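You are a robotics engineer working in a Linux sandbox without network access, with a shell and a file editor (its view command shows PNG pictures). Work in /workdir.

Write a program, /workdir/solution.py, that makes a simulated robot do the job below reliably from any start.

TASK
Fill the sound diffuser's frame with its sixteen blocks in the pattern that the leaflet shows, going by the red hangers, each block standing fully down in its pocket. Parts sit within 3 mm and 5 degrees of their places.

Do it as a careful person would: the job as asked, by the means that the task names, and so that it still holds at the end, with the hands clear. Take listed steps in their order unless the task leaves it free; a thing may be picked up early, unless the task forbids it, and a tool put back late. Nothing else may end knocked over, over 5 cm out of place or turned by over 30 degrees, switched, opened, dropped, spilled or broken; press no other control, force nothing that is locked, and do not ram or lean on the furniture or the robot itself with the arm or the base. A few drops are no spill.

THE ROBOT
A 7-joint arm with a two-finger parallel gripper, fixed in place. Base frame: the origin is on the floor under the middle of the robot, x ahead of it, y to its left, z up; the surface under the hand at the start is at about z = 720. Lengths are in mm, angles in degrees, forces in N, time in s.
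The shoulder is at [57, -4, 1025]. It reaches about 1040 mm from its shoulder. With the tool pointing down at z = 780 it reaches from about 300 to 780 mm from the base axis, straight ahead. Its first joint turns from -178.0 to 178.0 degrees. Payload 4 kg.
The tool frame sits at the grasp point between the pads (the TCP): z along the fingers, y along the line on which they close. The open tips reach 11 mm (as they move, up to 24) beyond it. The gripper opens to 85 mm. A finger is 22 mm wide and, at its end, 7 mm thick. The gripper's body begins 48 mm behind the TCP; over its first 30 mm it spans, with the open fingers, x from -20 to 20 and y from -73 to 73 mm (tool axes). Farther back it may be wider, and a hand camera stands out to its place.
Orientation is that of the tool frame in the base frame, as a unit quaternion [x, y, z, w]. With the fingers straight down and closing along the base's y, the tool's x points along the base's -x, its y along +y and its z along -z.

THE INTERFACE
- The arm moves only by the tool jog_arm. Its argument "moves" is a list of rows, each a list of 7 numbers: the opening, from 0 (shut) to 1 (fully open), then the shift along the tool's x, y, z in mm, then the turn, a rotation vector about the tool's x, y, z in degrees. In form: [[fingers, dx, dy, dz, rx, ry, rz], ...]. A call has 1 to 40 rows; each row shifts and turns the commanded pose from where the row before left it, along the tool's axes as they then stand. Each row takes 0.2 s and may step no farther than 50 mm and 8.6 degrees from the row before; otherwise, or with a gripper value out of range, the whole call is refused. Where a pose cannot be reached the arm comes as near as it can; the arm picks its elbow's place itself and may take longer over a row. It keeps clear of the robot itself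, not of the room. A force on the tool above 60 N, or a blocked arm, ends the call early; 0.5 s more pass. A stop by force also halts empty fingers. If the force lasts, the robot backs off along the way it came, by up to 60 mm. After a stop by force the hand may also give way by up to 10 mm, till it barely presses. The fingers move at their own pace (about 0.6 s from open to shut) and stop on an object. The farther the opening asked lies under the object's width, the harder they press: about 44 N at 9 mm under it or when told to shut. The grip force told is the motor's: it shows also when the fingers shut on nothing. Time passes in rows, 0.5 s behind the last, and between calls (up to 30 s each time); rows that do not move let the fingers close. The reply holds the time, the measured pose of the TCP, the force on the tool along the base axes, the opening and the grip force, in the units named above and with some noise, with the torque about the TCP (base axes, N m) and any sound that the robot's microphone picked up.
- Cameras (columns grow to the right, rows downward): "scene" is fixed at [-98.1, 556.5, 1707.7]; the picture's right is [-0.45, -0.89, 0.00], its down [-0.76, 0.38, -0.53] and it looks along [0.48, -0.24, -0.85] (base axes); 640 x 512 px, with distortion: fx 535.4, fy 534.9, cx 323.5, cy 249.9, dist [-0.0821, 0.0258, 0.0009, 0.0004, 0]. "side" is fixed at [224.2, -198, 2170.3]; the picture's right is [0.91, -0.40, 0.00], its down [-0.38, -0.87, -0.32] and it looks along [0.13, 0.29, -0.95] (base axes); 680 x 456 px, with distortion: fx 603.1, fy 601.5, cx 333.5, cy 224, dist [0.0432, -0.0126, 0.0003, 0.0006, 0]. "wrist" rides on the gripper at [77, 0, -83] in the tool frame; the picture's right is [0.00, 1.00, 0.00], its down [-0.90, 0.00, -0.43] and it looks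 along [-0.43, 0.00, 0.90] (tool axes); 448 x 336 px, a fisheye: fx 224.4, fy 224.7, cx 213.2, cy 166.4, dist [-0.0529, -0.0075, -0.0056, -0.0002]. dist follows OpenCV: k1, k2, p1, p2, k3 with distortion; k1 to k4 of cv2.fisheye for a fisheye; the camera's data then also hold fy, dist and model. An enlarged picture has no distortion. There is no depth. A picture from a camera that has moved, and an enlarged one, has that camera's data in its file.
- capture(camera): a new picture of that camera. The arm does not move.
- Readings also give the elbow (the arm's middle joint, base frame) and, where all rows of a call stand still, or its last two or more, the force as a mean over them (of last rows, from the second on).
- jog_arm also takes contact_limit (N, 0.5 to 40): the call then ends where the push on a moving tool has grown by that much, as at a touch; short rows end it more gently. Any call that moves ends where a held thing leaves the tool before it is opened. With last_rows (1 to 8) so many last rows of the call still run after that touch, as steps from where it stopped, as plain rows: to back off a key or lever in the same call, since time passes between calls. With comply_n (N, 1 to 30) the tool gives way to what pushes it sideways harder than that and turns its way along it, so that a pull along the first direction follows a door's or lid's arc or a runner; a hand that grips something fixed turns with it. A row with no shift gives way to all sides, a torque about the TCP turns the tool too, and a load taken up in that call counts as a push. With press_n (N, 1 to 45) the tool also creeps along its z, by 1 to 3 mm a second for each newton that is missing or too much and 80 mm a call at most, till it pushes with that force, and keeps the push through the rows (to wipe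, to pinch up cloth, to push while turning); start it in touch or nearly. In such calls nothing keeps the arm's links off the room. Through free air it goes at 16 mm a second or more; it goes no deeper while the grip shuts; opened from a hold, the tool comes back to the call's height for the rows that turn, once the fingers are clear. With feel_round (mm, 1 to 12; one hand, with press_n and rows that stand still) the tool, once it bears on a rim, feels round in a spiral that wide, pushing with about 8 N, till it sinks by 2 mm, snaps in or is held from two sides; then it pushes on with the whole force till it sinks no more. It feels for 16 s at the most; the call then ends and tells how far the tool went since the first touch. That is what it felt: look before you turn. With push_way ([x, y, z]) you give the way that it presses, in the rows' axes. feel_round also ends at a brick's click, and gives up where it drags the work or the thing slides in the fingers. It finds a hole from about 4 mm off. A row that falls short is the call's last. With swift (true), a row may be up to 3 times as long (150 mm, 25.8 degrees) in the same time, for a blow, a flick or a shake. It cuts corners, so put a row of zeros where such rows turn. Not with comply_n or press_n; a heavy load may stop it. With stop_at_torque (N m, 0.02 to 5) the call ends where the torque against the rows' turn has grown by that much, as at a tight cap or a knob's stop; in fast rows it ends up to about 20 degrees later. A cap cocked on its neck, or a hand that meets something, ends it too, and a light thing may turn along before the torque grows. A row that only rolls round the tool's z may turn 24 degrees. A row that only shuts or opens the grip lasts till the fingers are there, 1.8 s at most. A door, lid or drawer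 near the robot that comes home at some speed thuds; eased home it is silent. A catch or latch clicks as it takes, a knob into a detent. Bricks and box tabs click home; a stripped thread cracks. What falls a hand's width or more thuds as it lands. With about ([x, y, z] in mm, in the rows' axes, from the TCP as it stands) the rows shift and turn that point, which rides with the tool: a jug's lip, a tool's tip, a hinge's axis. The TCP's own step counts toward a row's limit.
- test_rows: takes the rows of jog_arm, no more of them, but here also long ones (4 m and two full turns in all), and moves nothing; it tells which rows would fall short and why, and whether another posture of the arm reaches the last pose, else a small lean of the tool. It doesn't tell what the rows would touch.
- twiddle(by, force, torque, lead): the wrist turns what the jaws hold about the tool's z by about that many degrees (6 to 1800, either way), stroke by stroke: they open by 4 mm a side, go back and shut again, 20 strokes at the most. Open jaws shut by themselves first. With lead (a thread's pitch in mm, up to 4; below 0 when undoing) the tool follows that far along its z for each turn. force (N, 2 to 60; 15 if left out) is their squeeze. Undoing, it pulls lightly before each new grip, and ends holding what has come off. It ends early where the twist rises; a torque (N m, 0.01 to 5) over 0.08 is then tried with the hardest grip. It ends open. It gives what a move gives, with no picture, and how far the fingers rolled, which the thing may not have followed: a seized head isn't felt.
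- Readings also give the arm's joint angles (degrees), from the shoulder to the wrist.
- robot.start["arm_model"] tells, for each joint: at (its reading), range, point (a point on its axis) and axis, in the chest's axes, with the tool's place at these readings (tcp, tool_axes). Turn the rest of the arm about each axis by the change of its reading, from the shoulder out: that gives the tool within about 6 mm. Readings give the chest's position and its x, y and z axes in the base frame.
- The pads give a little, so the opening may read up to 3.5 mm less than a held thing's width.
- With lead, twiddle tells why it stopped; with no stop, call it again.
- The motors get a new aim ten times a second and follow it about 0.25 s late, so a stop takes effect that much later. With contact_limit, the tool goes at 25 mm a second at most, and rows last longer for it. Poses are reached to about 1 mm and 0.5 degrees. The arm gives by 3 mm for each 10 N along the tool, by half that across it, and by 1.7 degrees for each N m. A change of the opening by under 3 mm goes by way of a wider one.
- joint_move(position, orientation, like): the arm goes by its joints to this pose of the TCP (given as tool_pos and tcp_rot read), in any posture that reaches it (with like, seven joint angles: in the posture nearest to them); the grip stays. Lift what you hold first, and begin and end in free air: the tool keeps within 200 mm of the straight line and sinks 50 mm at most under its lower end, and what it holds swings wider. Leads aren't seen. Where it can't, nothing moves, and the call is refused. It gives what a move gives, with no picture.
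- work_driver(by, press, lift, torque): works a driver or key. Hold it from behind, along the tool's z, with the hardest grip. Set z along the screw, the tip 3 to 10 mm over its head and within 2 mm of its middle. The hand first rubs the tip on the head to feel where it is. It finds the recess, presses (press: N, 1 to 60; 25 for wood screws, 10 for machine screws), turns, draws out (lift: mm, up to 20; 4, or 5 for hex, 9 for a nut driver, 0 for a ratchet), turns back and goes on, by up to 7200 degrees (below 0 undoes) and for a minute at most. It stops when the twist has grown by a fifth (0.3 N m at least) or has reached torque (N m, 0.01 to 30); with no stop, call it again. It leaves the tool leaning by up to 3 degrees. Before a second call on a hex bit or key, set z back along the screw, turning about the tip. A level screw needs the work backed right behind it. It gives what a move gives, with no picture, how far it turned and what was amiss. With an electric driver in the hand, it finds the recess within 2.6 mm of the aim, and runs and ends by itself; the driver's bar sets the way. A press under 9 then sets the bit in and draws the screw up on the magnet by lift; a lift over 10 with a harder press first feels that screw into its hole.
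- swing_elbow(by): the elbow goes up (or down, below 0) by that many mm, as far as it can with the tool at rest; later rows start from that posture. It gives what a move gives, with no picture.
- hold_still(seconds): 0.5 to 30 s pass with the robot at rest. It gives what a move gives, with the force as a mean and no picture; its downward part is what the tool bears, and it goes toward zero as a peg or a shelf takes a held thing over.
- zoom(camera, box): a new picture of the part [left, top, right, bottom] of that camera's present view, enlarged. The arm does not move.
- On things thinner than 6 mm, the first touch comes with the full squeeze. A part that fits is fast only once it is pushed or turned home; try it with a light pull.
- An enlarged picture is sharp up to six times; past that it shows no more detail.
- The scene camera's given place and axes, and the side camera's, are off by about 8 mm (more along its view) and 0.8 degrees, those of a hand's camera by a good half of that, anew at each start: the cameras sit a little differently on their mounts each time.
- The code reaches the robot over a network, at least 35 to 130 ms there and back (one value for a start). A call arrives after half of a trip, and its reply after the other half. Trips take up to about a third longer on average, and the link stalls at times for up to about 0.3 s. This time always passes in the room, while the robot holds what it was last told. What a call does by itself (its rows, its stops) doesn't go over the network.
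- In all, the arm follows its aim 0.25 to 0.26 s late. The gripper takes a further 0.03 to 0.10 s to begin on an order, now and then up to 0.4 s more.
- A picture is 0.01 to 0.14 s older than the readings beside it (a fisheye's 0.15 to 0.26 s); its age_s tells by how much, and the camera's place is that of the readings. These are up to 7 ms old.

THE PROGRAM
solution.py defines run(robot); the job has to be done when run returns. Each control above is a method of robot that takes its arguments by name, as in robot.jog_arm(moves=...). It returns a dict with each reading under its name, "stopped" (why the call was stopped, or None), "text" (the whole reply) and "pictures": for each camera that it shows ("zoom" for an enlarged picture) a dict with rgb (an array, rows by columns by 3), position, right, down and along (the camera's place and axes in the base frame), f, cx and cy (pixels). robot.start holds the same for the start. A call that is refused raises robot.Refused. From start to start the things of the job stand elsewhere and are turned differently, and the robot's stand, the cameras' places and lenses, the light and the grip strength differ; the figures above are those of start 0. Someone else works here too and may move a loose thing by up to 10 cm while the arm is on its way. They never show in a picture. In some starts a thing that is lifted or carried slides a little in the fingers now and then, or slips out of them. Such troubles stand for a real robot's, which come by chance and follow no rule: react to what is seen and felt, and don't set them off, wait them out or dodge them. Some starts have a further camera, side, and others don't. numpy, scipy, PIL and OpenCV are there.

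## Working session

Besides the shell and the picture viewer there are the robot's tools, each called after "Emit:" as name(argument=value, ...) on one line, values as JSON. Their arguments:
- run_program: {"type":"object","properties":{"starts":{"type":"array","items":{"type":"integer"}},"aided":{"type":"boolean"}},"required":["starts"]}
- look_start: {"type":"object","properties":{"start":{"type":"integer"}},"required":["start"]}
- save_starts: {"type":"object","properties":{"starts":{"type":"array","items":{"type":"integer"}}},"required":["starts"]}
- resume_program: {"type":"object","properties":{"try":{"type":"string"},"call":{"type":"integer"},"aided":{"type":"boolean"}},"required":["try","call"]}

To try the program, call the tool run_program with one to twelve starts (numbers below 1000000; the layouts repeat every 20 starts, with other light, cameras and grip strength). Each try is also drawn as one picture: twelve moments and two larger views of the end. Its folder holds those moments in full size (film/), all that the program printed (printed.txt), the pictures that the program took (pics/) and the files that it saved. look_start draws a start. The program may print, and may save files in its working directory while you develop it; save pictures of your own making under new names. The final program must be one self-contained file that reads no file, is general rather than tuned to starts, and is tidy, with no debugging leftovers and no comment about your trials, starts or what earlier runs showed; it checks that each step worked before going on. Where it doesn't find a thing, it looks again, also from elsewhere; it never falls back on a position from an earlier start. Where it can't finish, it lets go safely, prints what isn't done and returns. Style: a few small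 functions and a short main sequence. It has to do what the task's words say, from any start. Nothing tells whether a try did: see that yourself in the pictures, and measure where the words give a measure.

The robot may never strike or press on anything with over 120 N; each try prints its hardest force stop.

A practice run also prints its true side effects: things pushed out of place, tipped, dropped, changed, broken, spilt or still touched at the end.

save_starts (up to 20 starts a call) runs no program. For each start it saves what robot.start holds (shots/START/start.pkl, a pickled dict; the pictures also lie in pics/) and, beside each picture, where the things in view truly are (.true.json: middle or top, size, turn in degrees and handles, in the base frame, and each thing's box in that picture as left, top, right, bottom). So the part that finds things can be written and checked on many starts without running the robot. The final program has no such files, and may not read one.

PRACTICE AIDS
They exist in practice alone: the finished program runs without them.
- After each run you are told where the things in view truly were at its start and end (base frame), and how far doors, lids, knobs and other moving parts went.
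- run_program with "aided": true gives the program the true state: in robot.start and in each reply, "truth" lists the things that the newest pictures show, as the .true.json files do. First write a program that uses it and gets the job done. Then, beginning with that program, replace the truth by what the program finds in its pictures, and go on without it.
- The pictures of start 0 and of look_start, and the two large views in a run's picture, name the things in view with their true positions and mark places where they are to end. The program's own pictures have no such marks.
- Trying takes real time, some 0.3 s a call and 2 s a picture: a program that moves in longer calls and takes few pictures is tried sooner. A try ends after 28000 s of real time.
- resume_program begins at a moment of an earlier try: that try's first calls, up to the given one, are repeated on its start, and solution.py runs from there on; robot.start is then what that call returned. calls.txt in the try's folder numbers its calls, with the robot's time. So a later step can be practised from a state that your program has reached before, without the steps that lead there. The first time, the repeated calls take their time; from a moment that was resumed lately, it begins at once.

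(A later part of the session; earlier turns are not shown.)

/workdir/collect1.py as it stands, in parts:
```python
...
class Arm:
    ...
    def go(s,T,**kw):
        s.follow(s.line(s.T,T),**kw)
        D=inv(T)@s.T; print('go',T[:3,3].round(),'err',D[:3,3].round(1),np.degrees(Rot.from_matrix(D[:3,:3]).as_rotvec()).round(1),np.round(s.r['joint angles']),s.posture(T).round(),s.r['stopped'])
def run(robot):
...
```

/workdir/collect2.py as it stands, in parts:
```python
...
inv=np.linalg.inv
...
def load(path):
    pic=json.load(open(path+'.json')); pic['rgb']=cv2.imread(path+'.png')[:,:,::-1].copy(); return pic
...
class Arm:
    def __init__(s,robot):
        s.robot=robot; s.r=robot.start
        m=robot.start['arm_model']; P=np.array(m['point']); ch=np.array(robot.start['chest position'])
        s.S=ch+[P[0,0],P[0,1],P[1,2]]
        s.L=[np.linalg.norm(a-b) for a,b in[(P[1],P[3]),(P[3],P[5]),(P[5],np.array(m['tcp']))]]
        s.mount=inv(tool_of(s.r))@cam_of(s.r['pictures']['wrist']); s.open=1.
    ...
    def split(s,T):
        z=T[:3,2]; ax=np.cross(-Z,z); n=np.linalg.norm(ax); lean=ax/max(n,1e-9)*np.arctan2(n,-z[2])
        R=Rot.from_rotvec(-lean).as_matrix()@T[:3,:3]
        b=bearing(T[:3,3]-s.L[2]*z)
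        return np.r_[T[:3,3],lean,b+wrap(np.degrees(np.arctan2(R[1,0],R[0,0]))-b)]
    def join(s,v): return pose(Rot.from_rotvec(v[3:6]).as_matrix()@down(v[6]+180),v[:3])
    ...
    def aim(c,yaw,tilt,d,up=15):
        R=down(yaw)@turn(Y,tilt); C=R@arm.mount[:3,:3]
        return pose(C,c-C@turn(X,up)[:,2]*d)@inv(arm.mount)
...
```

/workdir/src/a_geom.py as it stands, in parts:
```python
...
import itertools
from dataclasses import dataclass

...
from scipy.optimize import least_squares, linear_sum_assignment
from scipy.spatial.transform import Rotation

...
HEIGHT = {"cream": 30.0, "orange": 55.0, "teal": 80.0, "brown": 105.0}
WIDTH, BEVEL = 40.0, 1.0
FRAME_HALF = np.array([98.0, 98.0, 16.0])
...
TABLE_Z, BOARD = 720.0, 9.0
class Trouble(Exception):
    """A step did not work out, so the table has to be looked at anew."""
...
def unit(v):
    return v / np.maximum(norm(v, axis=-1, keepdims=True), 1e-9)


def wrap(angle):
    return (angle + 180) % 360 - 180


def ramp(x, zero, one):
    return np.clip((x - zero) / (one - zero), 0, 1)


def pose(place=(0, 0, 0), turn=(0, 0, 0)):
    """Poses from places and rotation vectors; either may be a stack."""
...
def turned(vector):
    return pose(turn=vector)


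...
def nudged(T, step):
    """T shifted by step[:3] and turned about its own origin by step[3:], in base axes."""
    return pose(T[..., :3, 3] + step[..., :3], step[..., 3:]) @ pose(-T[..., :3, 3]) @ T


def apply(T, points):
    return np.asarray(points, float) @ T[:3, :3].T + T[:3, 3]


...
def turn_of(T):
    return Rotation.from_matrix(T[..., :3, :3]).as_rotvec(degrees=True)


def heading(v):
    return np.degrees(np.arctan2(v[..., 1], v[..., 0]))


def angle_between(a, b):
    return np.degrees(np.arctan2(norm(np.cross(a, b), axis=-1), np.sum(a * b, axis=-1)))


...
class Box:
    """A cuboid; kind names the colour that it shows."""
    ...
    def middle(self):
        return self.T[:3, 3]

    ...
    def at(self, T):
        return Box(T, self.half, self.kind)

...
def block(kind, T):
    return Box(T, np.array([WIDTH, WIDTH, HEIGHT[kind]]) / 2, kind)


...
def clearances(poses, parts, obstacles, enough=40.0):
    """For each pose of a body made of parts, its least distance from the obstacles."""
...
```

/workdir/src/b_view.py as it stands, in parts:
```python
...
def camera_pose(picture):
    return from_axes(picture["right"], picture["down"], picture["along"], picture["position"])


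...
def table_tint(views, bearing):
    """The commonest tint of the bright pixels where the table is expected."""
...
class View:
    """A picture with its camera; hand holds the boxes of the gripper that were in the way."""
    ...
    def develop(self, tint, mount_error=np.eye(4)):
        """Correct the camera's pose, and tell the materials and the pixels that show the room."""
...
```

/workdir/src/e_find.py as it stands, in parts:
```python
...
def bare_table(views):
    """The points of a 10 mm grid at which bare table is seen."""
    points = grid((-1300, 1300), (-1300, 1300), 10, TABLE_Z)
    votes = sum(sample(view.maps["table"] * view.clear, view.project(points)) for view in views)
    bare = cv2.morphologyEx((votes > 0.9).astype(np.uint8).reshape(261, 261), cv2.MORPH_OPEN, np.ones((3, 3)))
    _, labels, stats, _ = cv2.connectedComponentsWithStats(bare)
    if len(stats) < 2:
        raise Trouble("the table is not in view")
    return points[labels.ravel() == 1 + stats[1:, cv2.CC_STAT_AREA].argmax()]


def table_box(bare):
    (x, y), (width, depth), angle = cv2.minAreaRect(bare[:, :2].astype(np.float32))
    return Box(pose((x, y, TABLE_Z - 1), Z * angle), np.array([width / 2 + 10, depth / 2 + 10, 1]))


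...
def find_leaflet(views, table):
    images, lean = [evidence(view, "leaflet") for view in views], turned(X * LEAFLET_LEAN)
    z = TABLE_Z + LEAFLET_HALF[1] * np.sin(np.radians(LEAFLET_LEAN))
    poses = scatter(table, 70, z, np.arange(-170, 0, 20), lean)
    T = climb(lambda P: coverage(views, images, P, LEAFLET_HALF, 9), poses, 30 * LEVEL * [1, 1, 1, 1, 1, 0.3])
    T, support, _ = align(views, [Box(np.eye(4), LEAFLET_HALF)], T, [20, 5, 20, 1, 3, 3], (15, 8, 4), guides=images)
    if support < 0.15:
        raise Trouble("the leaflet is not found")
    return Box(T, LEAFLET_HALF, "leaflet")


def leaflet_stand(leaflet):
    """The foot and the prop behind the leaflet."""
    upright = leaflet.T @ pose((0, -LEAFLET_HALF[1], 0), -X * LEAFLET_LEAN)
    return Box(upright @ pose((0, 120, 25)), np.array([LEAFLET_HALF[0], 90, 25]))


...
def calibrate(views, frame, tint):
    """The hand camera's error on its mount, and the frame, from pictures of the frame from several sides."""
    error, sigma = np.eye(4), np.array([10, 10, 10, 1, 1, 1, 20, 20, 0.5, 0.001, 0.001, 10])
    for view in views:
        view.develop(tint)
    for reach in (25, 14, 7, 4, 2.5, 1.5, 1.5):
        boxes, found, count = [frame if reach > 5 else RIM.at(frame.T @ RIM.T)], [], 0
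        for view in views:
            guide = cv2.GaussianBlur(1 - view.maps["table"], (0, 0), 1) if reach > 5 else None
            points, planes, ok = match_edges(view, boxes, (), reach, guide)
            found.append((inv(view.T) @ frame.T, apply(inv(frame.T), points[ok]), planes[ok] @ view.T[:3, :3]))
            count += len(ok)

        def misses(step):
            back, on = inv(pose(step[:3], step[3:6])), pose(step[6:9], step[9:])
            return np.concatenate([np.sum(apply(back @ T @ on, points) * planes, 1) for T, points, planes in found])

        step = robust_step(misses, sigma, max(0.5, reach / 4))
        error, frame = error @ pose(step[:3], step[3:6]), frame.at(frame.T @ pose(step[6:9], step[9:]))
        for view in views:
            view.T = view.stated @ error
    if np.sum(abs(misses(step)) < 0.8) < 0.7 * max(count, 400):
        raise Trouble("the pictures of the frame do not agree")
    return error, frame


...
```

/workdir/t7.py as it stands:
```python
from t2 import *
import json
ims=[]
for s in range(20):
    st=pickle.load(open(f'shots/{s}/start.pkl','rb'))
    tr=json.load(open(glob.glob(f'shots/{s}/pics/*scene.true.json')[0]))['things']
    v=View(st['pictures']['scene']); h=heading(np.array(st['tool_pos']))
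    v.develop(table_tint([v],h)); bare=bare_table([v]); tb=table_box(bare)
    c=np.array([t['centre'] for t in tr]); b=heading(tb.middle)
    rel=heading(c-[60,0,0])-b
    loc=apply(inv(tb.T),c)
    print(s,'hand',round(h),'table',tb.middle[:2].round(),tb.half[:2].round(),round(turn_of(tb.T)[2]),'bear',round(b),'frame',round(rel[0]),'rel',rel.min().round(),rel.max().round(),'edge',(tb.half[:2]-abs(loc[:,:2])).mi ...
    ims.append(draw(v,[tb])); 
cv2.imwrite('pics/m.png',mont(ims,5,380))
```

View /workdir/pics/m.png

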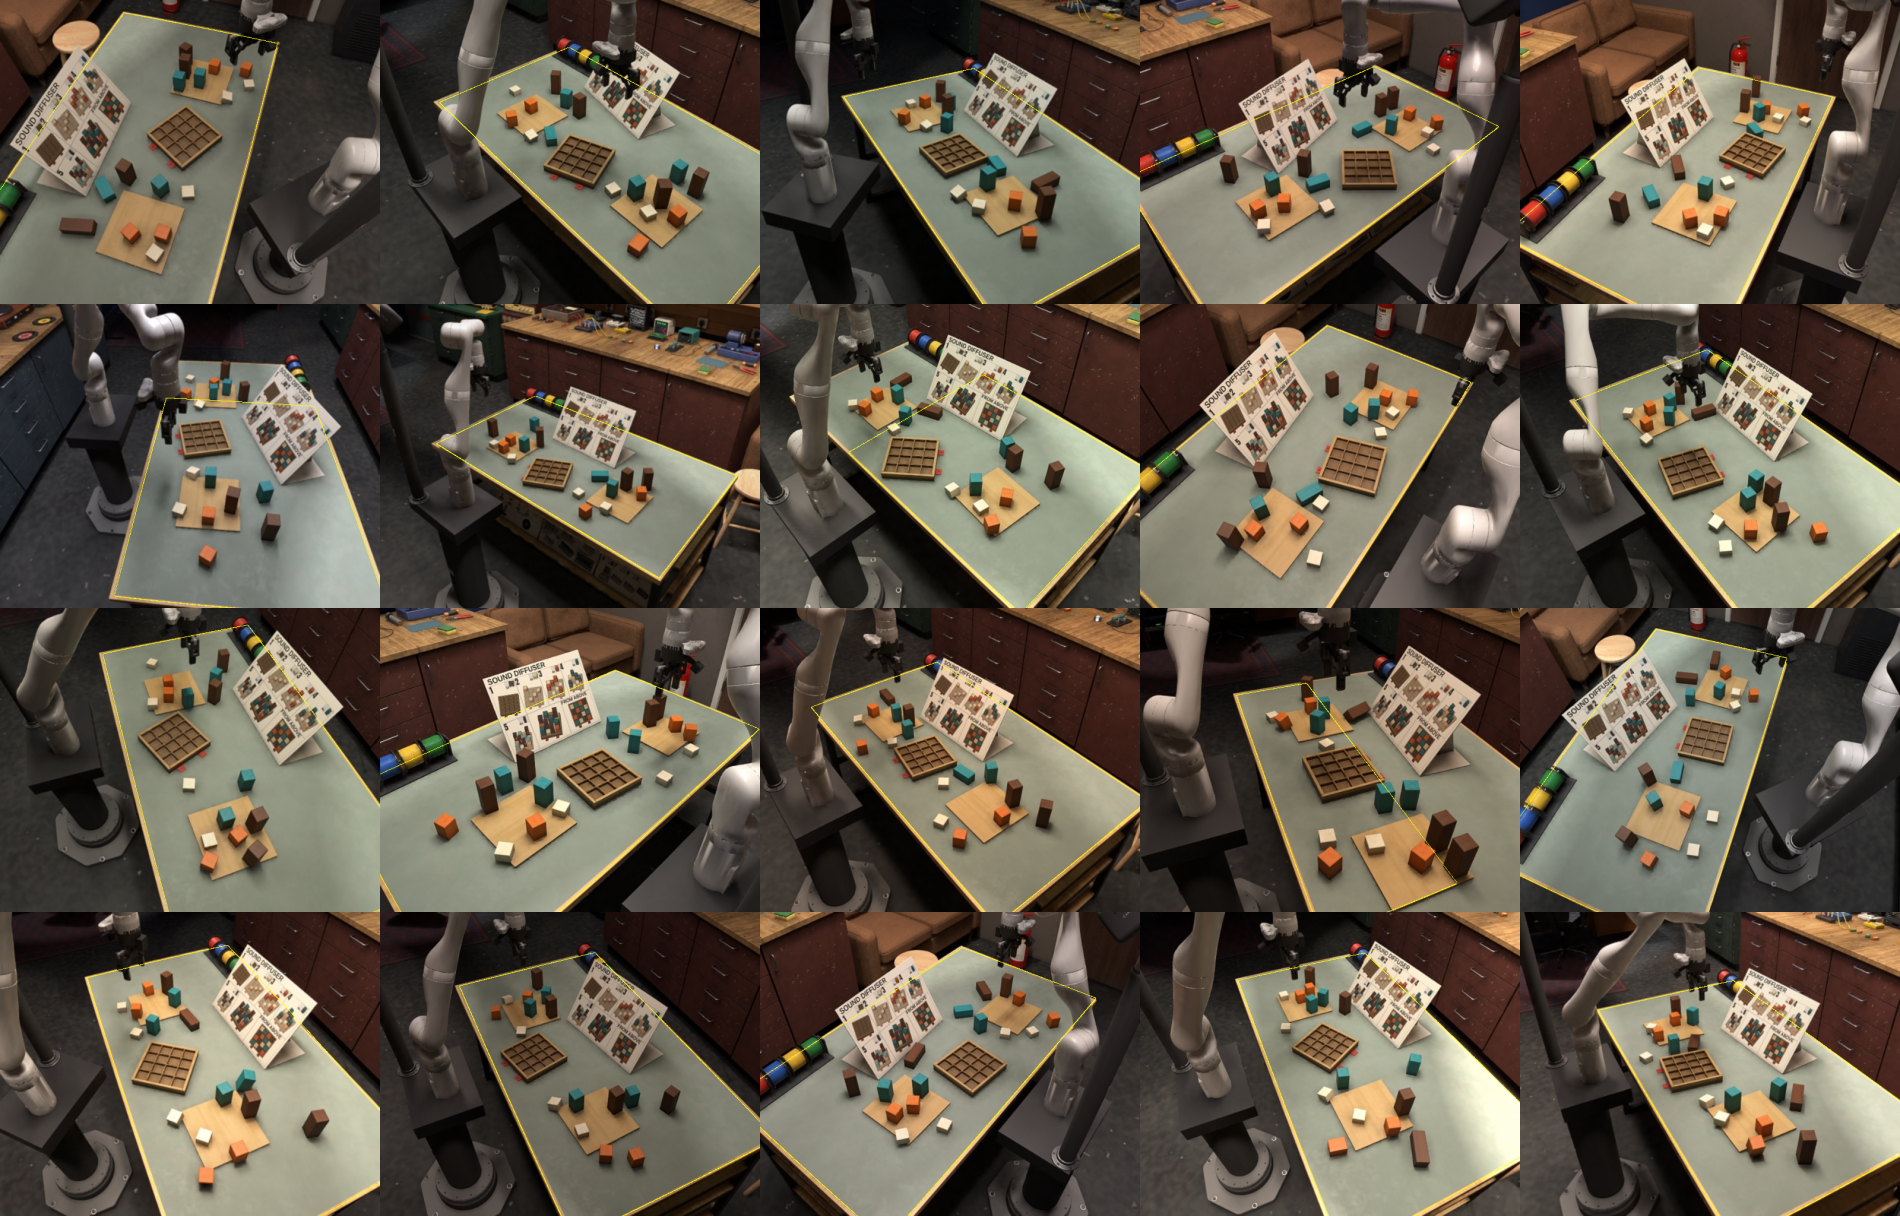

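```bash
cd /workdir && cat > src/c_hand.py <<'E'
# ---------------------------------------------------------------- the hand and the arm

FULL_OPENING = 85.0
TRAVEL_Z = TABLE_Z + 2 * FRAME_HALF[2] + max(HEIGHT.values()) + 10
DOWN = turned(X * 180)


def tip_reach(opening):
    return float(np.interp(opening, [0, 40, 50, 65, 85], [24.0, 22.5, 20.7, 17.5, 11.0]))


def span(x, y, z):
    low, high = np.sort([x, y, z], axis=1).T
    return Box(pose((low + high) / 2), (high - low) / 2)


def finger_boxes(opening):
    """The two fingers with their links, in the tool frame."""
    pad, tip, boxes = opening / 2, tip_reach(opening), []
    for side in (-1, 1):
        boxes += [span((-11, 11), (side * pad, side * (pad + 7.5)), (tip - 8, tip)),
                  span((-12, 12), (side * pad, side * (pad + 16)), (tip - 36, tip - 6)),
                  span((-15, 15), (side * pad, side * (pad + 32)), (tip - 56, tip - 34))]
    return boxes + [span((-20, 20), (-min(pad + 40, 74), min(pad + 40, 74)), (-115, tip - 54))]


def hand_boxes(opening):
    """The fingers, the wrist and the cameras, in the tool frame."""
    return finger_boxes(opening) + [span((-40, 40), (-45, 45), (-150, -72)), span((-47, 47), (-47, 47), (-360, -150)),
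                                    span((40, 102), (-18, 18), (-135, -72)), span((40, 88), (-52, 52), (-205, -140)),
                                    span((-60, -35), (-22, 22), (-140, -78))]


def lowest(poses, parts):
    """For each pose of a body made of parts, the height of its lowest point."""
    corners = np.vstack([part.corners() for part in parts])
    return (poses[:, 2, :3] @ corners.T).min(1) + poses[:, 2, 3]


class Arm:
    """The arm, the opening of its fingers, and the block that they hold (in the tool frame)."""

    def __init__(self, robot):
        self.robot, self.reading, self.opening, self.held = robot, robot.start, FULL_OPENING, None
        model = robot.start["arm_model"]
        joints = np.vstack([model["point"], model["tcp"]]) + robot.start["chest position"]
        self.shoulder = np.array([*joints[0, :2], joints[1, 2]])
        self.links = norm(np.diff(joints[1::2], axis=0), axis=1)
        self.aim = self.tool
        self.mount = inv(self.tool) @ camera_pose(robot.start["pictures"]["wrist"])

    @property
    def tool(self):
        T = pose(self.reading["tool_pos"])
        T[:3, :3] = Rotation.from_quat(self.reading["tcp_rot"]).as_matrix()
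        return T

    @property
    def body(self):
        return hand_boxes(WIDTH) + [self.held] if self.held else hand_boxes(self.opening)

    def wrists(self, poses):
        return poses[:, :3, 3] - self.links[2] * poses[:, :3, 2] - self.shoulder

    def postures(self, poses):
        """The joint angles that give the poses with the elbow up."""
        upper, fore, wrist = self.links[0], self.links[1], self.wrists(poses)
        swing = np.arctan2(wrist[:, 1], wrist[:, 0])
        bend = np.arccos(np.clip((np.sum(wrist ** 2, 1) - upper ** 2 - fore ** 2) / (2 * upper * fore), -1, 1))
        lift = (np.arctan2(norm(wrist[:, :2], axis=1), wrist[:, 2])
                - np.arctan2(fore * np.sin(bend), upper + fore * np.cos(bend)))
        M = Rotation.from_euler("ZY", np.column_stack([swing, lift + bend])).inv().as_matrix() @ poses[:, :3, :3]
        return np.degrees(np.column_stack([swing, lift, 0 * bend, bend, -np.arctan2(M[:, 1, 2], M[:, 0, 2]),
                                           np.arccos(M[:, 2, 2]), np.arctan2(M[:, 2, 1], M[:, 2, 0])]))

    def ease(self, poses):
        """How many degrees each pose keeps from the joints' limits and from singular postures."""
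        q = abs(self.postures(poses)).T
        return np.min([q[3] - 14, 143 - q[3], 150 - q[4], q[5] - 10, 114 - q[5], 165 - q[6]], axis=0)

    def can_follow(self, path):
        return self.ease(path).min() > 0 and abs(np.diff(self.postures(path), axis=0)).max(initial=0) < 45

    def line(self, start, goal, stride=40.0):
        """The poses from start to goal; the hand turns the way that keeps its last joint in range."""
        ends = []
        for T in (start, goal):
            lean = unit(np.cross(-Z, T[:3, 2])) * angle_between(-Z, T[:3, 2])
            bearing = heading(self.wrists(T[None])[0])
            ends.append([*T[:3, 3], *lean, bearing + wrap(heading((turned(-lean) @ T)[:3, 0]) - bearing)])
        way = np.subtract(*ends)
        count = int(max(norm(way[:3]) / stride, (norm(way[3:6]) + abs(way[6])) / 8)) + 2
        steps = np.linspace(*ends, count)
        return pose(steps[:, :3], steps[:, 3:6]) @ turned(np.outer(steps[:, 6], Z)) @ DOWN

    def aloft(self, poses, parts):
        """The poses raised to where the parts pass over every block, and drawn in where that is out of reach."""
        poses = pose(np.outer(np.maximum(TRAVEL_Z - lowest(poses, parts), 0), Z)) @ poses
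        wrist = self.wrists(poses)
        reach = np.sqrt(np.maximum((0.988 * self.links[:2].sum()) ** 2 - wrist[:, 2] ** 2, 0))
        return pose(unit(wrist * [1, 1, 0]) * np.minimum(reach - norm(wrist[:, :2], axis=1), 0)[:, None]) @ poses

    def route(self, start, goal, parts, obstacles):
        """A clear way up, across and down, as three paths; None if there is none."""
        ends = np.array([start, goal])
        room, above = np.minimum(clearances(ends, parts, obstacles) - 1.5, 12), self.aloft(ends, parts)
        up, down = self.line(start, above[0], 20), self.line(above[1], goal, 20)
        for path, needed in zip((up, down), room):
            if not self.can_follow(path) or clearances(path, parts, obstacles).min() < needed:
                return None
        level = self.line(*above, 25)
        inward = -unit((level[:, :3, 3] - self.shoulder) * [1, 1, 0])
        swell = np.sin(np.linspace(0, np.pi, len(level)))[:, None]
        for bow, rise in ((0, 0), (70, 0), (-70, 0), (140, 0), (220, 0), (0, 100), (120, 100)):
            across = self.aloft(pose(swell * (bow * inward + rise * Z)) @ level, parts)
            if self.can_follow(across) and clearances(across, parts, obstacles).min() >= room.min():
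                return up, across, down
        return None

    def follow(self, path, touch=None):
        """Run through the poses. With touch (N), stop at a contact. Returns whether the way was free."""
        rows, guard = [], {"contact_limit": touch} if touch else {}
        for step in inv(np.concatenate([[self.aim], path[:-1]])) @ path:
            count = int(max(norm(step[:3, 3]) / 48, norm(turn_of(step)) / 8.4)) + 1
            rows += [[*step[:3, 3] / count, *turn_of(step) / count]] * count
        rows = np.insert(rows + [[0] * 6] * 2, 0, 0 if self.held else self.opening / FULL_OPENING, axis=1)
        for first in range(0, len(rows), 40):
            self.reading = self.robot.jog_arm(moves=rows[first:first + 40].tolist(), **guard)
            if self.reading["stopped"]:
                break
        miss = inv(path[-1]) @ self.tool
        arrived = not self.reading["stopped"] and norm(miss[:3, 3]) < 8 and norm(turn_of(miss)) < 4
        self.aim = path[-1] if arrived else self.tool
        if self.held and self.reading["gripper_width"] < 25:
            self.held = None
            raise Trouble("a block has slipped out of the fingers")
        return arrived

    def move(self, *paths, touch=None):
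        if not self.follow(np.concatenate(paths), touch):
            raise Trouble(f"the arm stopped on its way: {self.reading['stopped'] or 'it fell short'}")

    def settle(self, goal, touch=None):
        """Go straight to the goal, and make up for what the arm misses it by."""
        for _ in range(3):
            miss = inv(goal) @ self.tool
            if norm(miss[:3, 3]) < 0.7 and norm(turn_of(miss)) < 0.3:
                break
            self.aim = self.tool
            self.move(self.line(self.aim, goal)[1:], touch=touch)

    def feel_to(self, goal, touch):
        """Go slowly and straight towards the goal; returns how far short of it the tool was stopped."""
        self.follow(self.line(self.aim, goal, 10)[1:], touch)
        return norm(self.tool[:3, 3] - goal[:3, 3])

    def set_fingers(self, opening):
        """Open the fingers to this width, or shut them with 0; returns the width that they reach."""
        self.held, self.opening = None, opening
        self.reading = self.robot.jog_arm(moves=[[opening / FULL_OPENING] + [0] * 6] * 4)
        return self.reading["gripper_width"]

    def raise_elbow(self):
        if abs(self.reading["joint angles"][2]) > 25:
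            self.reading = self.robot.swing_elbow(by=150)
            self.aim = self.tool

    def unfold(self, goal):
        """Rise from the posture of the start, and take the elbow-up posture at the goal."""
        self.move(pose(Z * max(goal[2, 3] - self.aim[2, 3], 0))[None] @ self.aim)
        self.reading = self.robot.joint_move(position=goal[:3, 3].tolist(), like=self.postures(goal[None])[0].tolist(),
                                             orientation=Rotation.from_matrix(goal[:3, :3]).as_quat().tolist())
        self.aim = self.tool
E
cat > src/f_plan.py <<'E'
# ---------------------------------------------------------------- planning grasps

STANDOFF, GRIP_DEPTH = 65.0, 15.0


@dataclass
class Grasp:
    """How to take a block. With a goal, the tool sets it down there; without, it can go into a pocket."""
    box: Box
    tool: np.ndarray
    opening: float
    held: Box
    cost: float
    goal: np.ndarray = None

    @property
    def standoff(self):
        return self.tool @ pose(-Z * STANDOFF)


def grips(kind):
    """Tool poses round a block, in its frame, with their slants from its long axis."""
    top, pad = HEIGHT[kind] / 2, tip_reach(WIDTH) - 11
    holds = [(0, 0, top + 11 - GRIP_DEPTH)]
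    holds += itertools.product(range(15, 91, 15), (0, 8), np.arange(top - 12, -1, -13))
    slant, out, up = np.array(holds).T
    G = pose(np.outer(out, X) + np.outer(up, Z), np.outer(slant, Y)) @ DOWN @ pose(-Z * pad)
    G = np.concatenate([G, G @ turned(Z * 180)])
    G = np.concatenate([end @ turned(Z * quarter) @ G for end in (np.eye(4), DOWN) for quarter in (0, 90, 180, 270)])
    return G, np.tile(slant, 16)


def tilt_of(poses):
    return angle_between(poses[:, :3, 2], -Z)


def awkwardness(arm, poses):
    """Small where the tool points down and the arm is at ease."""
    return tilt_of(poses) / 30 + 1.5 * ramp(arm.ease(poses), 25, 0) + abs(arm.postures(poses)[:, 6]) / 180


def grasps(arm, box, obstacles, twist=np.zeros(3)):
    """The clear ways to take the block, best first. With a twist, the fingers turn it by that as they shut."""
    G, slant = grips(box.kind)
    tools = nudged(box.T, np.r_[0, 0, 0, twist]) @ G
    floor = min(lowest(box.T[None], [box.at(np.eye(4))])[0] + BOARD, TABLE_Z + BOARD) + 2
    usable = ((tilt_of(tools) < 80) & (arm.ease(tools) > 0) & (arm.ease(tools @ pose(-Z * STANDOFF)) > 0)
              & (lowest(tools, hand_boxes(WIDTH)) > floor))
    G, slant, tools, found = G[usable], slant[usable], tools[usable], []
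    for opening in ((80.0,) if twist.any() else (58.0, 48.0)) if len(G) else ():
        hand, ways = hand_boxes(opening), [tools @ pose(-Z * back) for back in np.linspace(0, STANDOFF, 4)]
        room = np.min([clearances(way, hand, obstacles) for way in ways], axis=0)
        room = np.minimum(room, clearances(tools, hand_boxes(WIDTH), obstacles))
        free = (room > 2) & (clearances(tools, hand, [box]) > 2) & (lowest(tools, hand) > floor)
        cost = awkwardness(arm, tools) + 3 * ramp(room, 15, 0) ** 2 + 0.7 * (opening < 50) + norm(twist) / 10
        found += [(slant[k], Grasp(box, tools[k], opening, box.at(inv(G[k])), cost[k])) for k in np.nonzero(free)[0]]
    return sorted(found, key=lambda pair: pair[1].cost)


def free_spots(arm, bare, obstacles):
    """Places on the bare table with room round them, at a handy distance from the arm."""
    radius = norm(bare[:, :2] - arm.shoulder[:2], axis=1)
    spots = bare[(radius > 310) & (radius < 640) & (bare[:, :2] % 20 == 0).all(1)]
    spots = spots[cKDTree(bare).query_ball_point(spots, 45, return_length=True) >= 69]
    room = clearances(pose(spots + 50 * Z), [span((-1, 1), (-1, 1), (-50, 50))], obstacles, 100.0)
    spots, room = spots[room > 55], room[room > 55]
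    cost = (100 - room) / 30 + abs(norm(spots[:, :2] - arm.shoulder[:2], axis=1) - 470) / 150
    order = np.argsort(cost)
    _, first = np.unique(spots[order] // 80, axis=0, return_index=True)
    return spots[order][np.sort(first)], cost[order][np.sort(first)]


def set_down_poses(arm, held, upward, spots, obstacles):
    """Tool poses that rest the held block on the spots, its axis upward pointing up, with their costs; best first."""
    lean = unit(np.cross(upward, Z) + 1e-6 * X) * angle_between(upward, Z)
    places, costs = spots[0] + Z * (held.half @ abs(upward)), np.repeat(spots[1], 18)
    rests = pose(places[:, None], np.outer(np.arange(0, 360, 20), Z)).reshape(-1, 4, 4) @ turned(lean)
    tools, hand = rests @ inv(held.T), hand_boxes(58.0)
    usable = ((arm.ease(tools) > 4) & (arm.ease(tools @ pose(-Z * STANDOFF)) > 0) & (tilt_of(tools) < 92)
              & (lowest(tools, hand) > TABLE_Z + 4) & (lowest(tools, hand[6:]) > TABLE_Z + BOARD + 5))
    if not usable.any():
        return []
    costs = costs + awkwardness(arm, tools)
    if not upward[2]:
        costs += abs(np.sum(rests[:, :3, 2] * unit(rests[:, :3, 3] * [1, 1, 0]), axis=1)) * 2
    tools, costs = tools[usable], costs[usable]
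    room = np.minimum(clearances(tools, hand, obstacles), clearances(tools @ pose(-Z * STANDOFF), hand, obstacles))
    costs = costs + 3 * ramp(room, 30, 0) ** 2
    return [(tools[k], costs[k]) for k in np.argsort(costs) if room[k] > 8]


def upper_side(T):
    """The axis of a block with pose T that points up the most."""
    k = abs(T[2, :3]).argmax()
    return np.eye(3)[k] * np.sign(T[2, k])


def upper_end(held):
    """The end of a held block that is turned towards the hand."""
    return Z * np.sign(-held.T[2, 2] + 0.01 * inv(held.T)[2, 3] / held.half[2])


def workable(arm, grasp, obstacles):
    """Whether the hand gets to the block from where it is, and away with it."""
    loaded = hand_boxes(WIDTH) + [grasp.held]
    goal = arm.aloft(grasp.tool[None], loaded)[0] if grasp.goal is None else grasp.goal
    return (arm.route(arm.aim, grasp.standoff, hand_boxes(grasp.opening), obstacles + [grasp.box]) is not None
            and arm.route(grasp.tool, goal, loaded, obstacles) is not None)


def plan_from_top(arm, box, obstacles):
    """A grasp by the block's end, with which it can go into a pocket; None if there is none."""
    ways = [grasp for slant, grasp in grasps(arm, box, obstacles) if slant == 0 and tilt_of(grasp.tool[None]) < 50]
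    return next((grasp for grasp in ways if workable(arm, grasp, obstacles)), None)


def plan_move(arm, box, obstacles, spots, upright, twists=(np.zeros(3),)):
    """A grasp and a free spot to set the block down on, upright or else on the side that it rests on."""
    ways = sorted((grasp for twist in twists for _, grasp in grasps(arm, box, obstacles, twist)), key=lambda g: g.cost)
    plans, rests = [], {}
    for grasp in ways[:150]:
        upward = upper_end(grasp.held) if upright else upper_side(box.T)
        key = tuple((pose(upward)[:3, 3] @ grasp.held.T[:3, :3].T).round(2)), grasp.held.middle.round().tobytes()
        if key not in rests:
            rests[key] = set_down_poses(arm, grasp.held, upward, spots, obstacles)
        plans += [replace(grasp, goal=goal, cost=grasp.cost + cost) for goal, cost in rests[key][:3]]
    plans.sort(key=lambda plan: plan.cost)
    return next((plan for plan in plans[:40] if workable(arm, plan, obstacles)), None)
E
python - <<'E'
s=open('/workdir/src/a_geom.py').read()
s=s.replace("from dataclasses import dataclass","from dataclasses import dataclass, replace").replace("from scipy.spatial.transform","from scipy.spatial import cKDTree\nfrom scipy.spatial.transform")
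open('/workdir/src/a_geom.py','w').write(s)
s=open('/workdir/src/e_find.py').read()
s=s.replace('''    _, labels, stats, _ = cv2.connectedComponentsWithStats(bare)
    if len(stats) < 2:
        raise Trouble("the table is not in view")
    return points[labels.ravel() == 1 + stats[1:, cv2.CC_STAT_AREA].argmax()]
''','''    count, labels, stats, _ = cv2.connectedComponentsWithStats(bare)
    if count < 2:
        raise Trouble("the table is not in view")
    large = (labels > 0) & (stats[labels, cv2.CC_STAT_AREA] > 0.08 * stats[1:, cv2.CC_STAT_AREA].max())
    inside = table_box(points[large.ravel()])
    return points[(bare.ravel() > 0) & (abs(apply(inv(inside.T), points)) <= inside.half).all(1)]
''')
open('/workdir/src/e_find.py','w').write(s)
E
python t7.py | cut -c1-100 | sed -n '6p;8p;14p'
cat > t8.py <<'E'
from t2 import *
import json,types
def truth_world(s):
    st=pickle.load(open(f'shots/{s}/start.pkl','rb'))
    tr=json.load(open(glob.glob(f'shots/{s}/pics/*scene.true.json')[0]))['things']
    try: leaf,bare=pickle.load(open(f'shots/{s}/leaf.pkl','rb'))
    except FileNotFoundError:
        vs=[View(st['pictures'][k]) for k in ('scene','side')]
        for v in vs: v.develop(table_tint([v],heading(np.array(tr[0]['centre']))))
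        bare=bare_table(vs); leaf=find_leaflet(vs,table_box(bare)); pickle.dump((leaf,bare),open(f'shots/{s}/leaf.pkl','wb'))
    fr=Box(pose(tr[0]['centre'],Z*tr[0]['yaw'])@pose((0,11,0)),FRAME_HALF,'frame')
    return st,tr,leaf,bare,fr
if __name__=='__main__':
    for s in range(20):
        st,tr,leaf,bare,fr=truth_world(s)
        print(s,leaf.middle.round(),[ (t['name'][:3],t['tilt'],t['yaw'],t['box'][2]-t['box'][0]) for t in tr if t['tilt']>45][:3])
E
sed -i 's/    if support < 0.15:/    if coverage(views, images, T[None], LEAFLET_HALF, 9) < 0.25 * coverage(views, [v.clear for v in views], T[None], LEAFLET_HALF, 9):/' src/e_find.py
python t8.py
```

```text
5 hand -36 table [710. -35.] [390. 695.] 0 bear -3 frame -8 rel -47.0 51.0 edge 101.0
7 hand 25 table [665.  25.] [395. 695.] 0 bear 2 frame -6 rel -54.0 46.0 edge 132.0
13 hand 0 table [640.  65.] [625. 390.] 90 bear 6 frame -7 rel -55.0 47.0 edge 78.0
0 [661. 601. 849.] [('med', 90, -84.0, 40), ('tal', 90, -32.0, 66)]
1 [818.  10. 870.] [('sho', 90, -82.0, 38), ('med', 90, -111.0, 23)]
2 [556. 650. 846.] [('tal', 90, 50.0, 51), ('med', 90, -53.0, 34)]
3 [786.  54. 862.] [('med', 90, -6.0, 34), ('med', 90, 164.0, 42)]
4 [ 771. -183.  853.] [('med', 90, 50.0, 29), ('tal', 90, 39.0, 24), ('med', 90, 52.0, 32)]
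5 [843. -74. 864.] []
6 [ 781. -137.  867.] [('med', 90, 39.0, 30)]
7 [786.  36. 878.] [('tal', 90, 19.0, 43), ('tal', 90, -86.0, 38)]
8 [ 837. -150.  855.] [('med', 90, 58.0, 46)]
9 [776.   6. 831.] [('tal', 90, 169.0, 42)]
10 [838. -88. 830.] []
11 [ 855. -148.  823.] []
12 [753.  13. 850.] [('med', 90, 9.0, 38), ('tal', 90, 85.0, 28)]
13 [808.  86. 836.] [('tal', 90, -69.0, 49)]
14 [694. 536. 840.] [('tal', 90, 56.0, 18), ('tal', 90, 57.0, 37), ('med', 90, -123.0, 25)]
15 [627. 637. 842.] [('tal', 90, -128.0, 35)]
16 [776.  12. 828.] []
17 [724.  91. 874.] [('tal', 90, 54.0, 27), ('med', 90, -41.0, 33), ('tal', 90, 15.0, 36)]
18 [822. 138. 857.] [('sho', 90, -12.0, 34), ('tal', 90, -38.0, 37)]
19 [755. -68. 848.] [('tal', 90, 138.0, 26), ('tal', 90, -152.0, 22)]
```

```bash
cd /workdir && cat > t9.py <<'E'
from t8 import *
for s in (1,2,13,14,15):
    st,tr,leaf,bare,fr=truth_world(s)
    err,fr_,leaf_,table,bl=pickle.load(open(f'world{s}.pkl','rb'))
    print(s,leaf.middle.round(),leaf_.middle.round())
    for t in tr:
        if t['tilt']>5:
            b=min(bl,key=lambda b:norm(b.middle-t['centre'])); z=b.T[:3,2]*np.sign(b.T[2,2]); print('  ',t['name'][:4],t['tilt'],t['yaw'],'axis heading',heading(z).round(), ((heading(z)-t['yaw'])%180).round())
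E
python t9.py
```

```text
1 [818.  10. 870.] [809.  12. 851.]
   shor 90 -82.0 axis heading -171.0 91.0
   low  18 90.0 axis heading 72.0 162.0
   medi 90 -111.0 axis heading -120.0 171.0
2 [556. 650. 846.] [558. 643. 854.]
   tall 90 50.0 axis heading -131.0 179.0
   medi 90 -53.0 axis heading 130.0 3.0
   low  19 54.0 axis heading -102.0 24.0
   low  15 153.0 axis heading -29.0 178.0
13 [808.  86. 836.] [801. 106. 854.]
   shor 19 108.0 axis heading -162.0 90.0
   tall 90 -69.0 axis heading -158.0 91.0
14 [694. 536. 840.] [674. 541. 857.]
   tall 90 56.0 axis heading -35.0 89.0
   tall 90 57.0 axis heading 56.0 179.0
   medi 90 -123.0 axis heading 148.0 91.0
15 [627. 637. 842.] [617. 643. 854.]
   shor 16 108.0 axis heading -73.0 179.0
   medi 15 20.0 axis heading 23.0 3.0
   low  12 175.0 axis heading 108.0 113.0
   tall 90 -128.0 axis heading 143.0 91.0
```

```bash
cd /workdir && cat > t10.py <<'E'
from t8 import *
def blocks_of(tr,alt):
    out=[]
    for t in tr[1:]:
        k=NAME[t['name'].split()[0]]
        T=pose(t['centre'],Z*(t['yaw']+90*alt))@turned(X*(90 if t['tilt']>45 else 0))
        out.append(block(k,T))
    return out
for s in ([int(a) for a in sys.argv[1:]] or range(20)):
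  for alt in (0,1):
    st,tr,leaf,bare,fr=truth_world(s)
    if alt and not any(t['tilt']>45 for t in tr): continue
    leaf.T[2,3]=855
    arm=Arm(types.SimpleNamespace(start=st)); home=pose(fr.middle+Z*200,Z*heading(fr.middle))@DOWN; arm.aim=home
    bl=blocks_of(tr,alt); fixed=[fr,leaf,leaflet_stand(leaf)]; log=[]; t0=time.time()
    for kind in HEIGHT:
        todo=[b for b in bl if b.kind==kind]
        while todo:
            for b in todo:
                ob=[o for o in bl if o is not b]+fixed
                g=plan_from_top(arm,b,ob)
                if g: break
            if g: todo.remove(b); bl.remove(b); 
            else:
                b=todo[0]; ob=[o for o in bl if o is not b]+fixed
                spots=free_spots(arm,bare,ob+[b]); how='U'
                g=plan_move(arm,b,ob,spots,True)
                if not g: g=plan_move(arm,b,ob,spots,False); how='L'
                r=round(norm(b.middle[:2]))
                if not g: log.append(f'FAIL{kind[0]}{r}/{round(tilt_of(b.T[None]@DOWN)[0])}'); todo.remove(b); bl.remove(b); continue
                log.append(f'{how}{kind[0]}{r}({tilt_of(g.tool[None])[0]:.0f},{tilt_of(g.goal[None])[0]:.0f},c{g.cost:.1f})')
                b.T=g.goal@g.held.T
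                if len(log)>12: break
    print(s,alt,len(spots[0]),' '.join(log),round(time.time()-t0,1),flush=True)
E
python t10.py
```

```text
0 0 26 Ut745(45,45,c3.9) FAILb839/0 Ub787(15,15,c1.7) Ub808(15,75,c3.1) 1.9
0 1 26 Lt745(0,0,c1.6) Ut487(30,60,c3.8) FAILb839/0 Ub787(15,15,c1.7) FAILb808/90 1.9
1 0 34 Uo596(45,45,c3.9) Ut431(30,60,c5.0) Ub794(15,15,c1.7) 1.9
1 1 34 Uo596(45,45,c5.6) Ut431(45,45,c4.2) Ub794(15,15,c1.7) 2.0
2 0 28 Lt672(0,0,c0.6) Ut487(30,60,c3.9) FAILt787/0 Ub785(15,15,c1.7) Ub818(30,60,c3.6) Ub834(30,30,c2.9) 2.9
2 1 28 Ut672(30,60,c3.8) FAILt787/0 Ub785(15,15,c1.7) Ub818(15,75,c3.3) Ub834(30,30,c2.9) 2.6
3 0 27 Ut662(30,60,c3.7) Ut528(30,60,c4.1) Ub814(15,15,c2.1) Ub765(15,15,c1.5) Ub835(15,15,c1.7) 2.7
3 1 27 Ut662(15,75,c4.9) Ut528(45,45,c5.0) Ub814(15,15,c2.0) Ub765(15,15,c1.6) Ub835(15,15,c1.7) 2.5
4 0 36 Ut573(15,75,c4.6) Ut665(30,60,c3.7) Ub882(30,30,c2.9) Ub755(15,15,c1.6) Ub632(15,75,c3.6) 2.8
4 1 34 Ut573(30,60,c3.8) Ut665(45,45,c4.2) Ub882(30,30,c2.9) Ub755(15,15,c1.6) Ub632(15,75,c3.9) 3.0
5 0 30 Uo839(15,15,c2.6) Ut848(30,30,c2.6) Ub922(45,45,c3.8) Ub774(15,15,c1.7) Ub761(15,15,c1.6) 4.1
6 0 36 FAILo813/0 Ut677(30,60,c5.1) Ub862(30,30,c2.8) Ub765(15,15,c1.7) 1.8
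6 1 36 FAILo813/0 Ut677(30,60,c3.7) Ub862(30,30,c2.8) Ub765(15,15,c1.6) 2.0
7 0 27 Ub844(15,15,c2.2) Ub658(15,75,c3.6) Ub796(15,75,c3.3) 2.0
7 1 27 Ub844(15,15,c2.2) Ub658(15,75,c4.1) Ub796(15,75,c3.5) 1.7
8 0 29 Ut504(30,60,c5.0) Ub827(30,30,c2.6) Ub842(15,15,c2.0) 2.1
8 1 29 FAILc454/0 Ut504(45,45,c4.3) Ub827(30,30,c2.6) Ub842(15,15,c2.0) 2.4
9 0 41 Uo787(15,15,c1.8) Ub678(15,75,c3.6) 2.2
9 1 40 Uo787(15,15,c1.8) Ub678(15,75,c3.8) 2.1
10 0 44 FAILo730/0 Ub794(15,15,c1.6) Ub766(15,15,c1.7) Ub812(15,15,c1.7) 3.7
11 0 24 Ub795(15,15,c1.7) 1.3
12 0 24 Ut600(30,60,c3.8) Ub848(15,15,c2.5) Ub750(15,75,c3.4) 1.5
12 1 24 Ut600(45,45,c4.4) Ub848(15,15,c2.6) Ub750(15,75,c3.4) 1.4
13 0 30 Ub742(15,75,c3.3) 0.8
13 1 30 Ub742(15,75,c3.6) 1.0
14 0 26 Uo788(15,15,c1.8) Ut589(30,60,c3.8) Ub910(30,60,c3.6) Ub875(45,45,c3.7) Ub730(15,15,c1.7) 2.7
14 1 26 Uo788(15,15,c1.8) Lt589(0,0,c0.7) Ut540(30,60,c4.0) Ub910(60,30,c4.7) Ub875(30,60,c3.5) Ub730(15,15,c1.7) 2.7
15 0 30 Ub946(30,30,c4.3) Ub678(15,75,c3.6) Ub750(15,15,c1.7) 2.1
15 1 30 Ub946(30,30,c4.3) Ub678(15,75,c3.7) Ub750(15,15,c1.7) 1.8
16 0 36 Uo775(15,15,c1.7) Ub874(30,30,c3.0) Ub796(15,15,c1.7) 3.1
17 0 36 Ut657(30,60,c3.7) Ub753(15,75,c3.1) Ub618(15,75,c3.7) Ub770(15,15,c1.6) 2.4
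17 1 36 Ut657(15,75,c4.7) Ub753(15,75,c4.1) Ub618(15,75,c4.3) Ub770(15,15,c1.6) 2.1
18 0 29 Uo524(45,45,c4.4) Ut788(15,15,c1.7) Ub767(15,75,c6.0) Ub794(15,15,c1.5) 2.1
18 1 29 Uo524(30,60,c4.5) Ut788(15,15,c1.8) Ub767(15,75,c3.1) Ub794(15,15,c1.6) 2.0
19 0 29 FAILc280/0 Ub847(30,30,c2.8) FAILb799/90 Ub492(45,45,c4.1) 1.7
19 1 29 FAILc280/0 Ub847(30,30,c2.7) Ub799(15,75,c3.1) Ub492(30,60,c4.3) 1.7
```

```bash
cd /workdir && cat > t11.py <<'E'
from t8 import *
exec(open('t10.py').read().split('for s in')[0])
for s,alt,r in [(0,0,839),(0,1,808),(2,0,787),(6,0,813),(10,0,730),(19,0,280),(19,0,799),(8,1,454)]:
    st,tr,leaf,bare,fr=truth_world(s); leaf.T[2,3]=855
    arm=Arm(types.SimpleNamespace(start=st)); home=pose(fr.middle+Z*200,Z*heading(fr.middle))@DOWN; arm.aim=home
    bl=blocks_of(tr,alt); fixed=[fr,leaf,leaflet_stand(leaf)]
    b=min(bl,key=lambda b:abs(norm(b.middle[:2])-r)); order=list(HEIGHT)
    ob=[o for o in bl if o is not b and order.index(o.kind)>=order.index(b.kind)]+fixed
    near=sorted((clearances(b.T[None],[b.at(np.eye(4))],[o],200.)[0].round(),o.kind) for o in ob)[:3]
    gs=grasps(arm,b,ob); g0=grasps(arm,b,[])
    print(s,b.kind,b.middle,near,len(g0),len(gs),sum(arm.route(arm.aim,g.standoff,hand_boxes(g.opening),ob+[b]) is not None for _,g in gs[:20]),sum(workable(arm,g,ob) for _,g in gs[:20]))
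    for sl,g in gs[:3]: print('   ',sl,g.cost.round(1),arm.postures(g.tool[None]).round(),arm.ease(arm.line(g.standoff,arm.aloft(g.standoff[None],hand_boxes(58))[0])).round())
E
python t11.py
```

```text
0 brown [832. 107. 781.] [(np.float64(16.0), 'brown'), (np.float64(163.0), 'frame'), (np.float64(200.0), '')] 102 0 0 0
0 brown [341. 732. 740.] [(np.float64(67.0), 'leaflet'), (np.float64(72.0), ''), (np.float64(144.0), 'brown')] 0 0 0 0
2 teal [285. 734. 760.] [(np.float64(25.0), 'brown'), (np.float64(34.0), 'leaflet'), (np.float64(50.0), 'brown')] 156 0 0 0
6 orange [ 580. -569.  756.] [(np.float64(41.0), 'brown'), (np.float64(41.0), 'brown'), (np.float64(80.0), 'teal')] 22 0 0 0
10 orange [ 520. -513.  756.] [(np.float64(16.0), 'teal'), (np.float64(24.0), 'brown'), (np.float64(33.0), 'brown')] 124 0 0 0
19 cream [278.  37. 735.] [(np.float64(36.0), 'frame'), (np.float64(77.0), 'teal'), (np.float64(84.0), 'orange')] 0 0 0 0
19 brown [ 662. -448.  740.] [(np.float64(104.0), 'leaflet'), (np.float64(112.0), ''), (np.float64(186.0), 'brown')] 0 0 0 0
8 cream [453.  22. 735.] [(np.float64(-1.0), 'teal'), (np.float64(55.0), 'frame'), (np.float64(60.0), 'orange')] 12 0 0 0
```

```bash
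cd /workdir && python - <<'E'
s=open('src/f_plan.py').read()
s=s.replace("np.arange(top - 12, -1, -13))","np.r_[top - 4, np.arange(top - 12, -1, -13)])")
s=s.replace("""cost = awkwardness(arm, tools) + 3 * ramp(room, 15, 0) ** 2 + 0.7 * (opening < 50) + norm(twist) / 10""",
"""cost = awkwardness(arm, tools) + 3 * ramp(room, 15, 0) ** 2 + 0.7 * (opening < 50) + norm(twist) / 10 + weak""")
s=s.replace('''    """Tool poses round a block, in its frame, with their slants from its long axis."""''','''    """Tool poses round a block, in its frame, with their slants from its long axis and how weakly they hold it."""''')
s=s.replace("    return G, np.tile(slant, 16)","    return G, np.tile(slant, 16), np.tile((slant > 0) * (0.8 * (up > top - 8) + out / 20 + up / 100), 16)")
s=s.replace("G, slant = grips(box.kind)","G, slant, weak = grips(box.kind)").replace("G, slant, tools, found = G[usable], slant[usable], tools[usable], []","G, slant, weak, tools, found = G[usable], slant[usable], weak[usable], tools[usable], []")
s=s.replace("for opening in ((80.0,) if twist.any() else (58.0, 48.0)) if len(G) else ():","for opening in np.array([58.0, 48.0]) + 0.7 * norm(twist) if len(G) else ():")
s=s.replace("key = tuple((pose(upward)[:3, 3] @ grasp.held.T[:3, :3].T).round(2)), grasp.held.middle.round().tobytes()",
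"key = tuple(np.r_[grasp.held.T[:3, :3] @ upward * 100, grasp.held.middle, abs(upward[2])].round())")
s+='''

def plan_for(arm, box, obstacles, spots):
    """The most direct grasp that brings the block nearer to its pocket; None if there is none."""
    twists = [axis * angle for axis in (box.T[:3, 2], Z) for angle in (-24, -12, 12, 24)]
    return (plan_from_top(arm, box, obstacles) or plan_move(arm, box, obstacles, spots, True)
            or plan_move(arm, box, obstacles, spots, False))


def plan_next(arm, wanted, loose, fixed, bare):
    """The next grasp: of one of the wanted blocks, else of a block that is in the way of one."""
    def others(*boxes):
        return [box for box in loose + fixed if box not in boxes]

    spots = free_spots(arm, bare, others())
    for upright in (None, True, False):
        for box in wanted:
            grasp = (plan_from_top(arm, box, others(box)) if upright is None
                     else plan_move(arm, box, others(box), spots, upright))
            if grasp:
                return grasp
    for box in wanted:
        near = sorted((b for b in loose if b is not box and norm(b.middle - box.middle) < 220),
                      key=lambda b: (not grasps(arm, box, others(box, b)), norm(b.middle - box.middle)))
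        away = norm(spots[0] - box.middle, axis=1) > 200
        for blocker, upright in itertools.product(near if grasps(arm, box, others(box, *near)) else (), (True, False)):
            grasp = plan_move(arm, blocker, others(blocker), (spots[0][away], spots[1][away]), upright)
            if grasp:
                return grasp
    for box in wanted:
        twists = [axis * angle for axis in (box.T[:3, 2], Z) for angle in (-24, -12, 12, 24)]
        grasp = plan_move(arm, box, others(box), spots, False, twists)
        if grasp:
            return grasp
    raise Trouble(f"no way is found to take a {wanted[0].kind} block")
'''
a=s.index("def plan_for"); b=s.index("def plan_next"); s=s[:a]+s[b:]
open('src/f_plan.py','w').write(s)
E
cat > t10.py <<'E'
from t8 import *
def blocks_of(tr,alt):
    out=[]
    for t in tr[1:]:
        k=NAME[t['name'].split()[0]]
        T=pose(t['centre'],Z*(t['yaw']+90*alt))@turned(X*(90 if t['tilt']>45 else 0))
        out.append(block(k,T))
    return out
for s in ([int(a) for a in sys.argv[1:]] or range(20)):
  for alt in (0,1):
    st,tr,leaf,bare,fr=truth_world(s)
    if alt and not any(t['tilt']>45 for t in tr): continue
    leaf.T[2,3]=855
    arm=Arm(types.SimpleNamespace(start=st)); home=pose(fr.middle+Z*200,Z*heading(fr.middle))@DOWN; arm.aim=home
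    bl=blocks_of(tr,alt); fixed=[fr,leaf,leaflet_stand(leaf)]; log=[]; t0=time.time()
    for kind in HEIGHT:
        while len(log)<20:
            todo=[b for b in bl if b.kind==kind]
            if not todo: break
            try: g=plan_next(arm,todo,bl,fixed,bare)
            except Trouble: b=todo[0]; log.append(f'FAIL{kind[0]}{round(norm(b.middle[:2]))}'); bl.remove(b); continue
            b=g.box
            if g.goal is None: bl.remove(b); continue
            r=round(norm(b.middle[:2])); tw=norm(turn_of(inv(b.T)@g.tool@g.held.T)); b.T=g.goal@g.held.T
            how=('U' if abs(b.T[2,2])>.5 else 'L')+('!' if b.kind!=kind else '')+(f'~{tw:.0f}' if tw>1 else '')
            log.append(f'{how}{b.kind[0]}{r}')
    print(s,alt,' '.join(log),round(time.time()-t0,1),flush=True)
E
python t10.py
```

```text
0 0 Ut745 Ub787 Ub839 Ub808 4.6
0 1 Lt745 Ut487 Ub787 Ub839 L~12b808 Ub487 4.7
1 0 Uo596 Ut431 Ub794 3.0
1 1 Uo596 Ut431 Ub794 2.8
2 0 Lt672 Ut487 U!b719 Ut787 Ub785 Ub818 Ub834 7.0
2 1 Ut672 U!b719 Ut787 Ub785 Ub818 Ub834 7.6
3 0 Ut662 Ut528 Ub814 Ub765 Ub835 5.0
3 1 Ut662 Ut528 Ub814 Ub765 Ub835 4.5
4 0 Ut573 Ut665 Ub882 Ub755 Ub632 4.6
4 1 Ut573 Ut665 Ub882 Ub755 Ub632 4.4
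5 0 Uo839 Ut848 Ub922 Ub774 Ub761 7.1
6 0 U!b765 Uo813 Ut677 Ub862 4.5
6 1 U!b765 Uo813 Ut677 Ub862 5.2
7 0 Ub844 Ub658 Ub796 3.2
7 1 Ub844 Ub658 Ub796 3.3
8 0 Ut504 Ub827 Ub842 3.2
8 1 L!t504 Ut525 Ub827 Ub842 3.5
9 0 Uo787 Ub678 3.5
9 1 Uo787 Ub678 3.3
10 0 U!b766 Ub794 Ub812 5.8
11 0 Ub795 2.0
12 0 Ut600 Ub848 Ub750 2.1
12 1 Ut600 Ub848 Ub750 2.1
13 0 Ub742 1.2
13 1 Ub742 1.5
14 0 Uo788 Ut589 Ub910 Ub875 Ub730 4.1
14 1 Uo788 Lt589 Ut540 Ub910 Ub875 Ub730 4.2
15 0 Ub946 Ub678 Ub750 3.0
15 1 Ub946 Ub678 Ub750 2.6
16 0 Uo775 Ub874 Ub796 4.2
17 0 Ut657 Ub753 Ub618 Ub770 3.2
17 1 Ut657 Ub753 Ub618 Ub770 2.7
18 0 Uo524 Ut788 Ub767 Ub794 2.7
18 1 Uo524 Ut788 Ub767 Ub794 2.7
19 0 U!t405 Uc280 Ub847 Ub492 L~12b799 Ub505 4.8
19 1 U!t405 Uc280 Ub847 Ub799 Ub492 3.8
```

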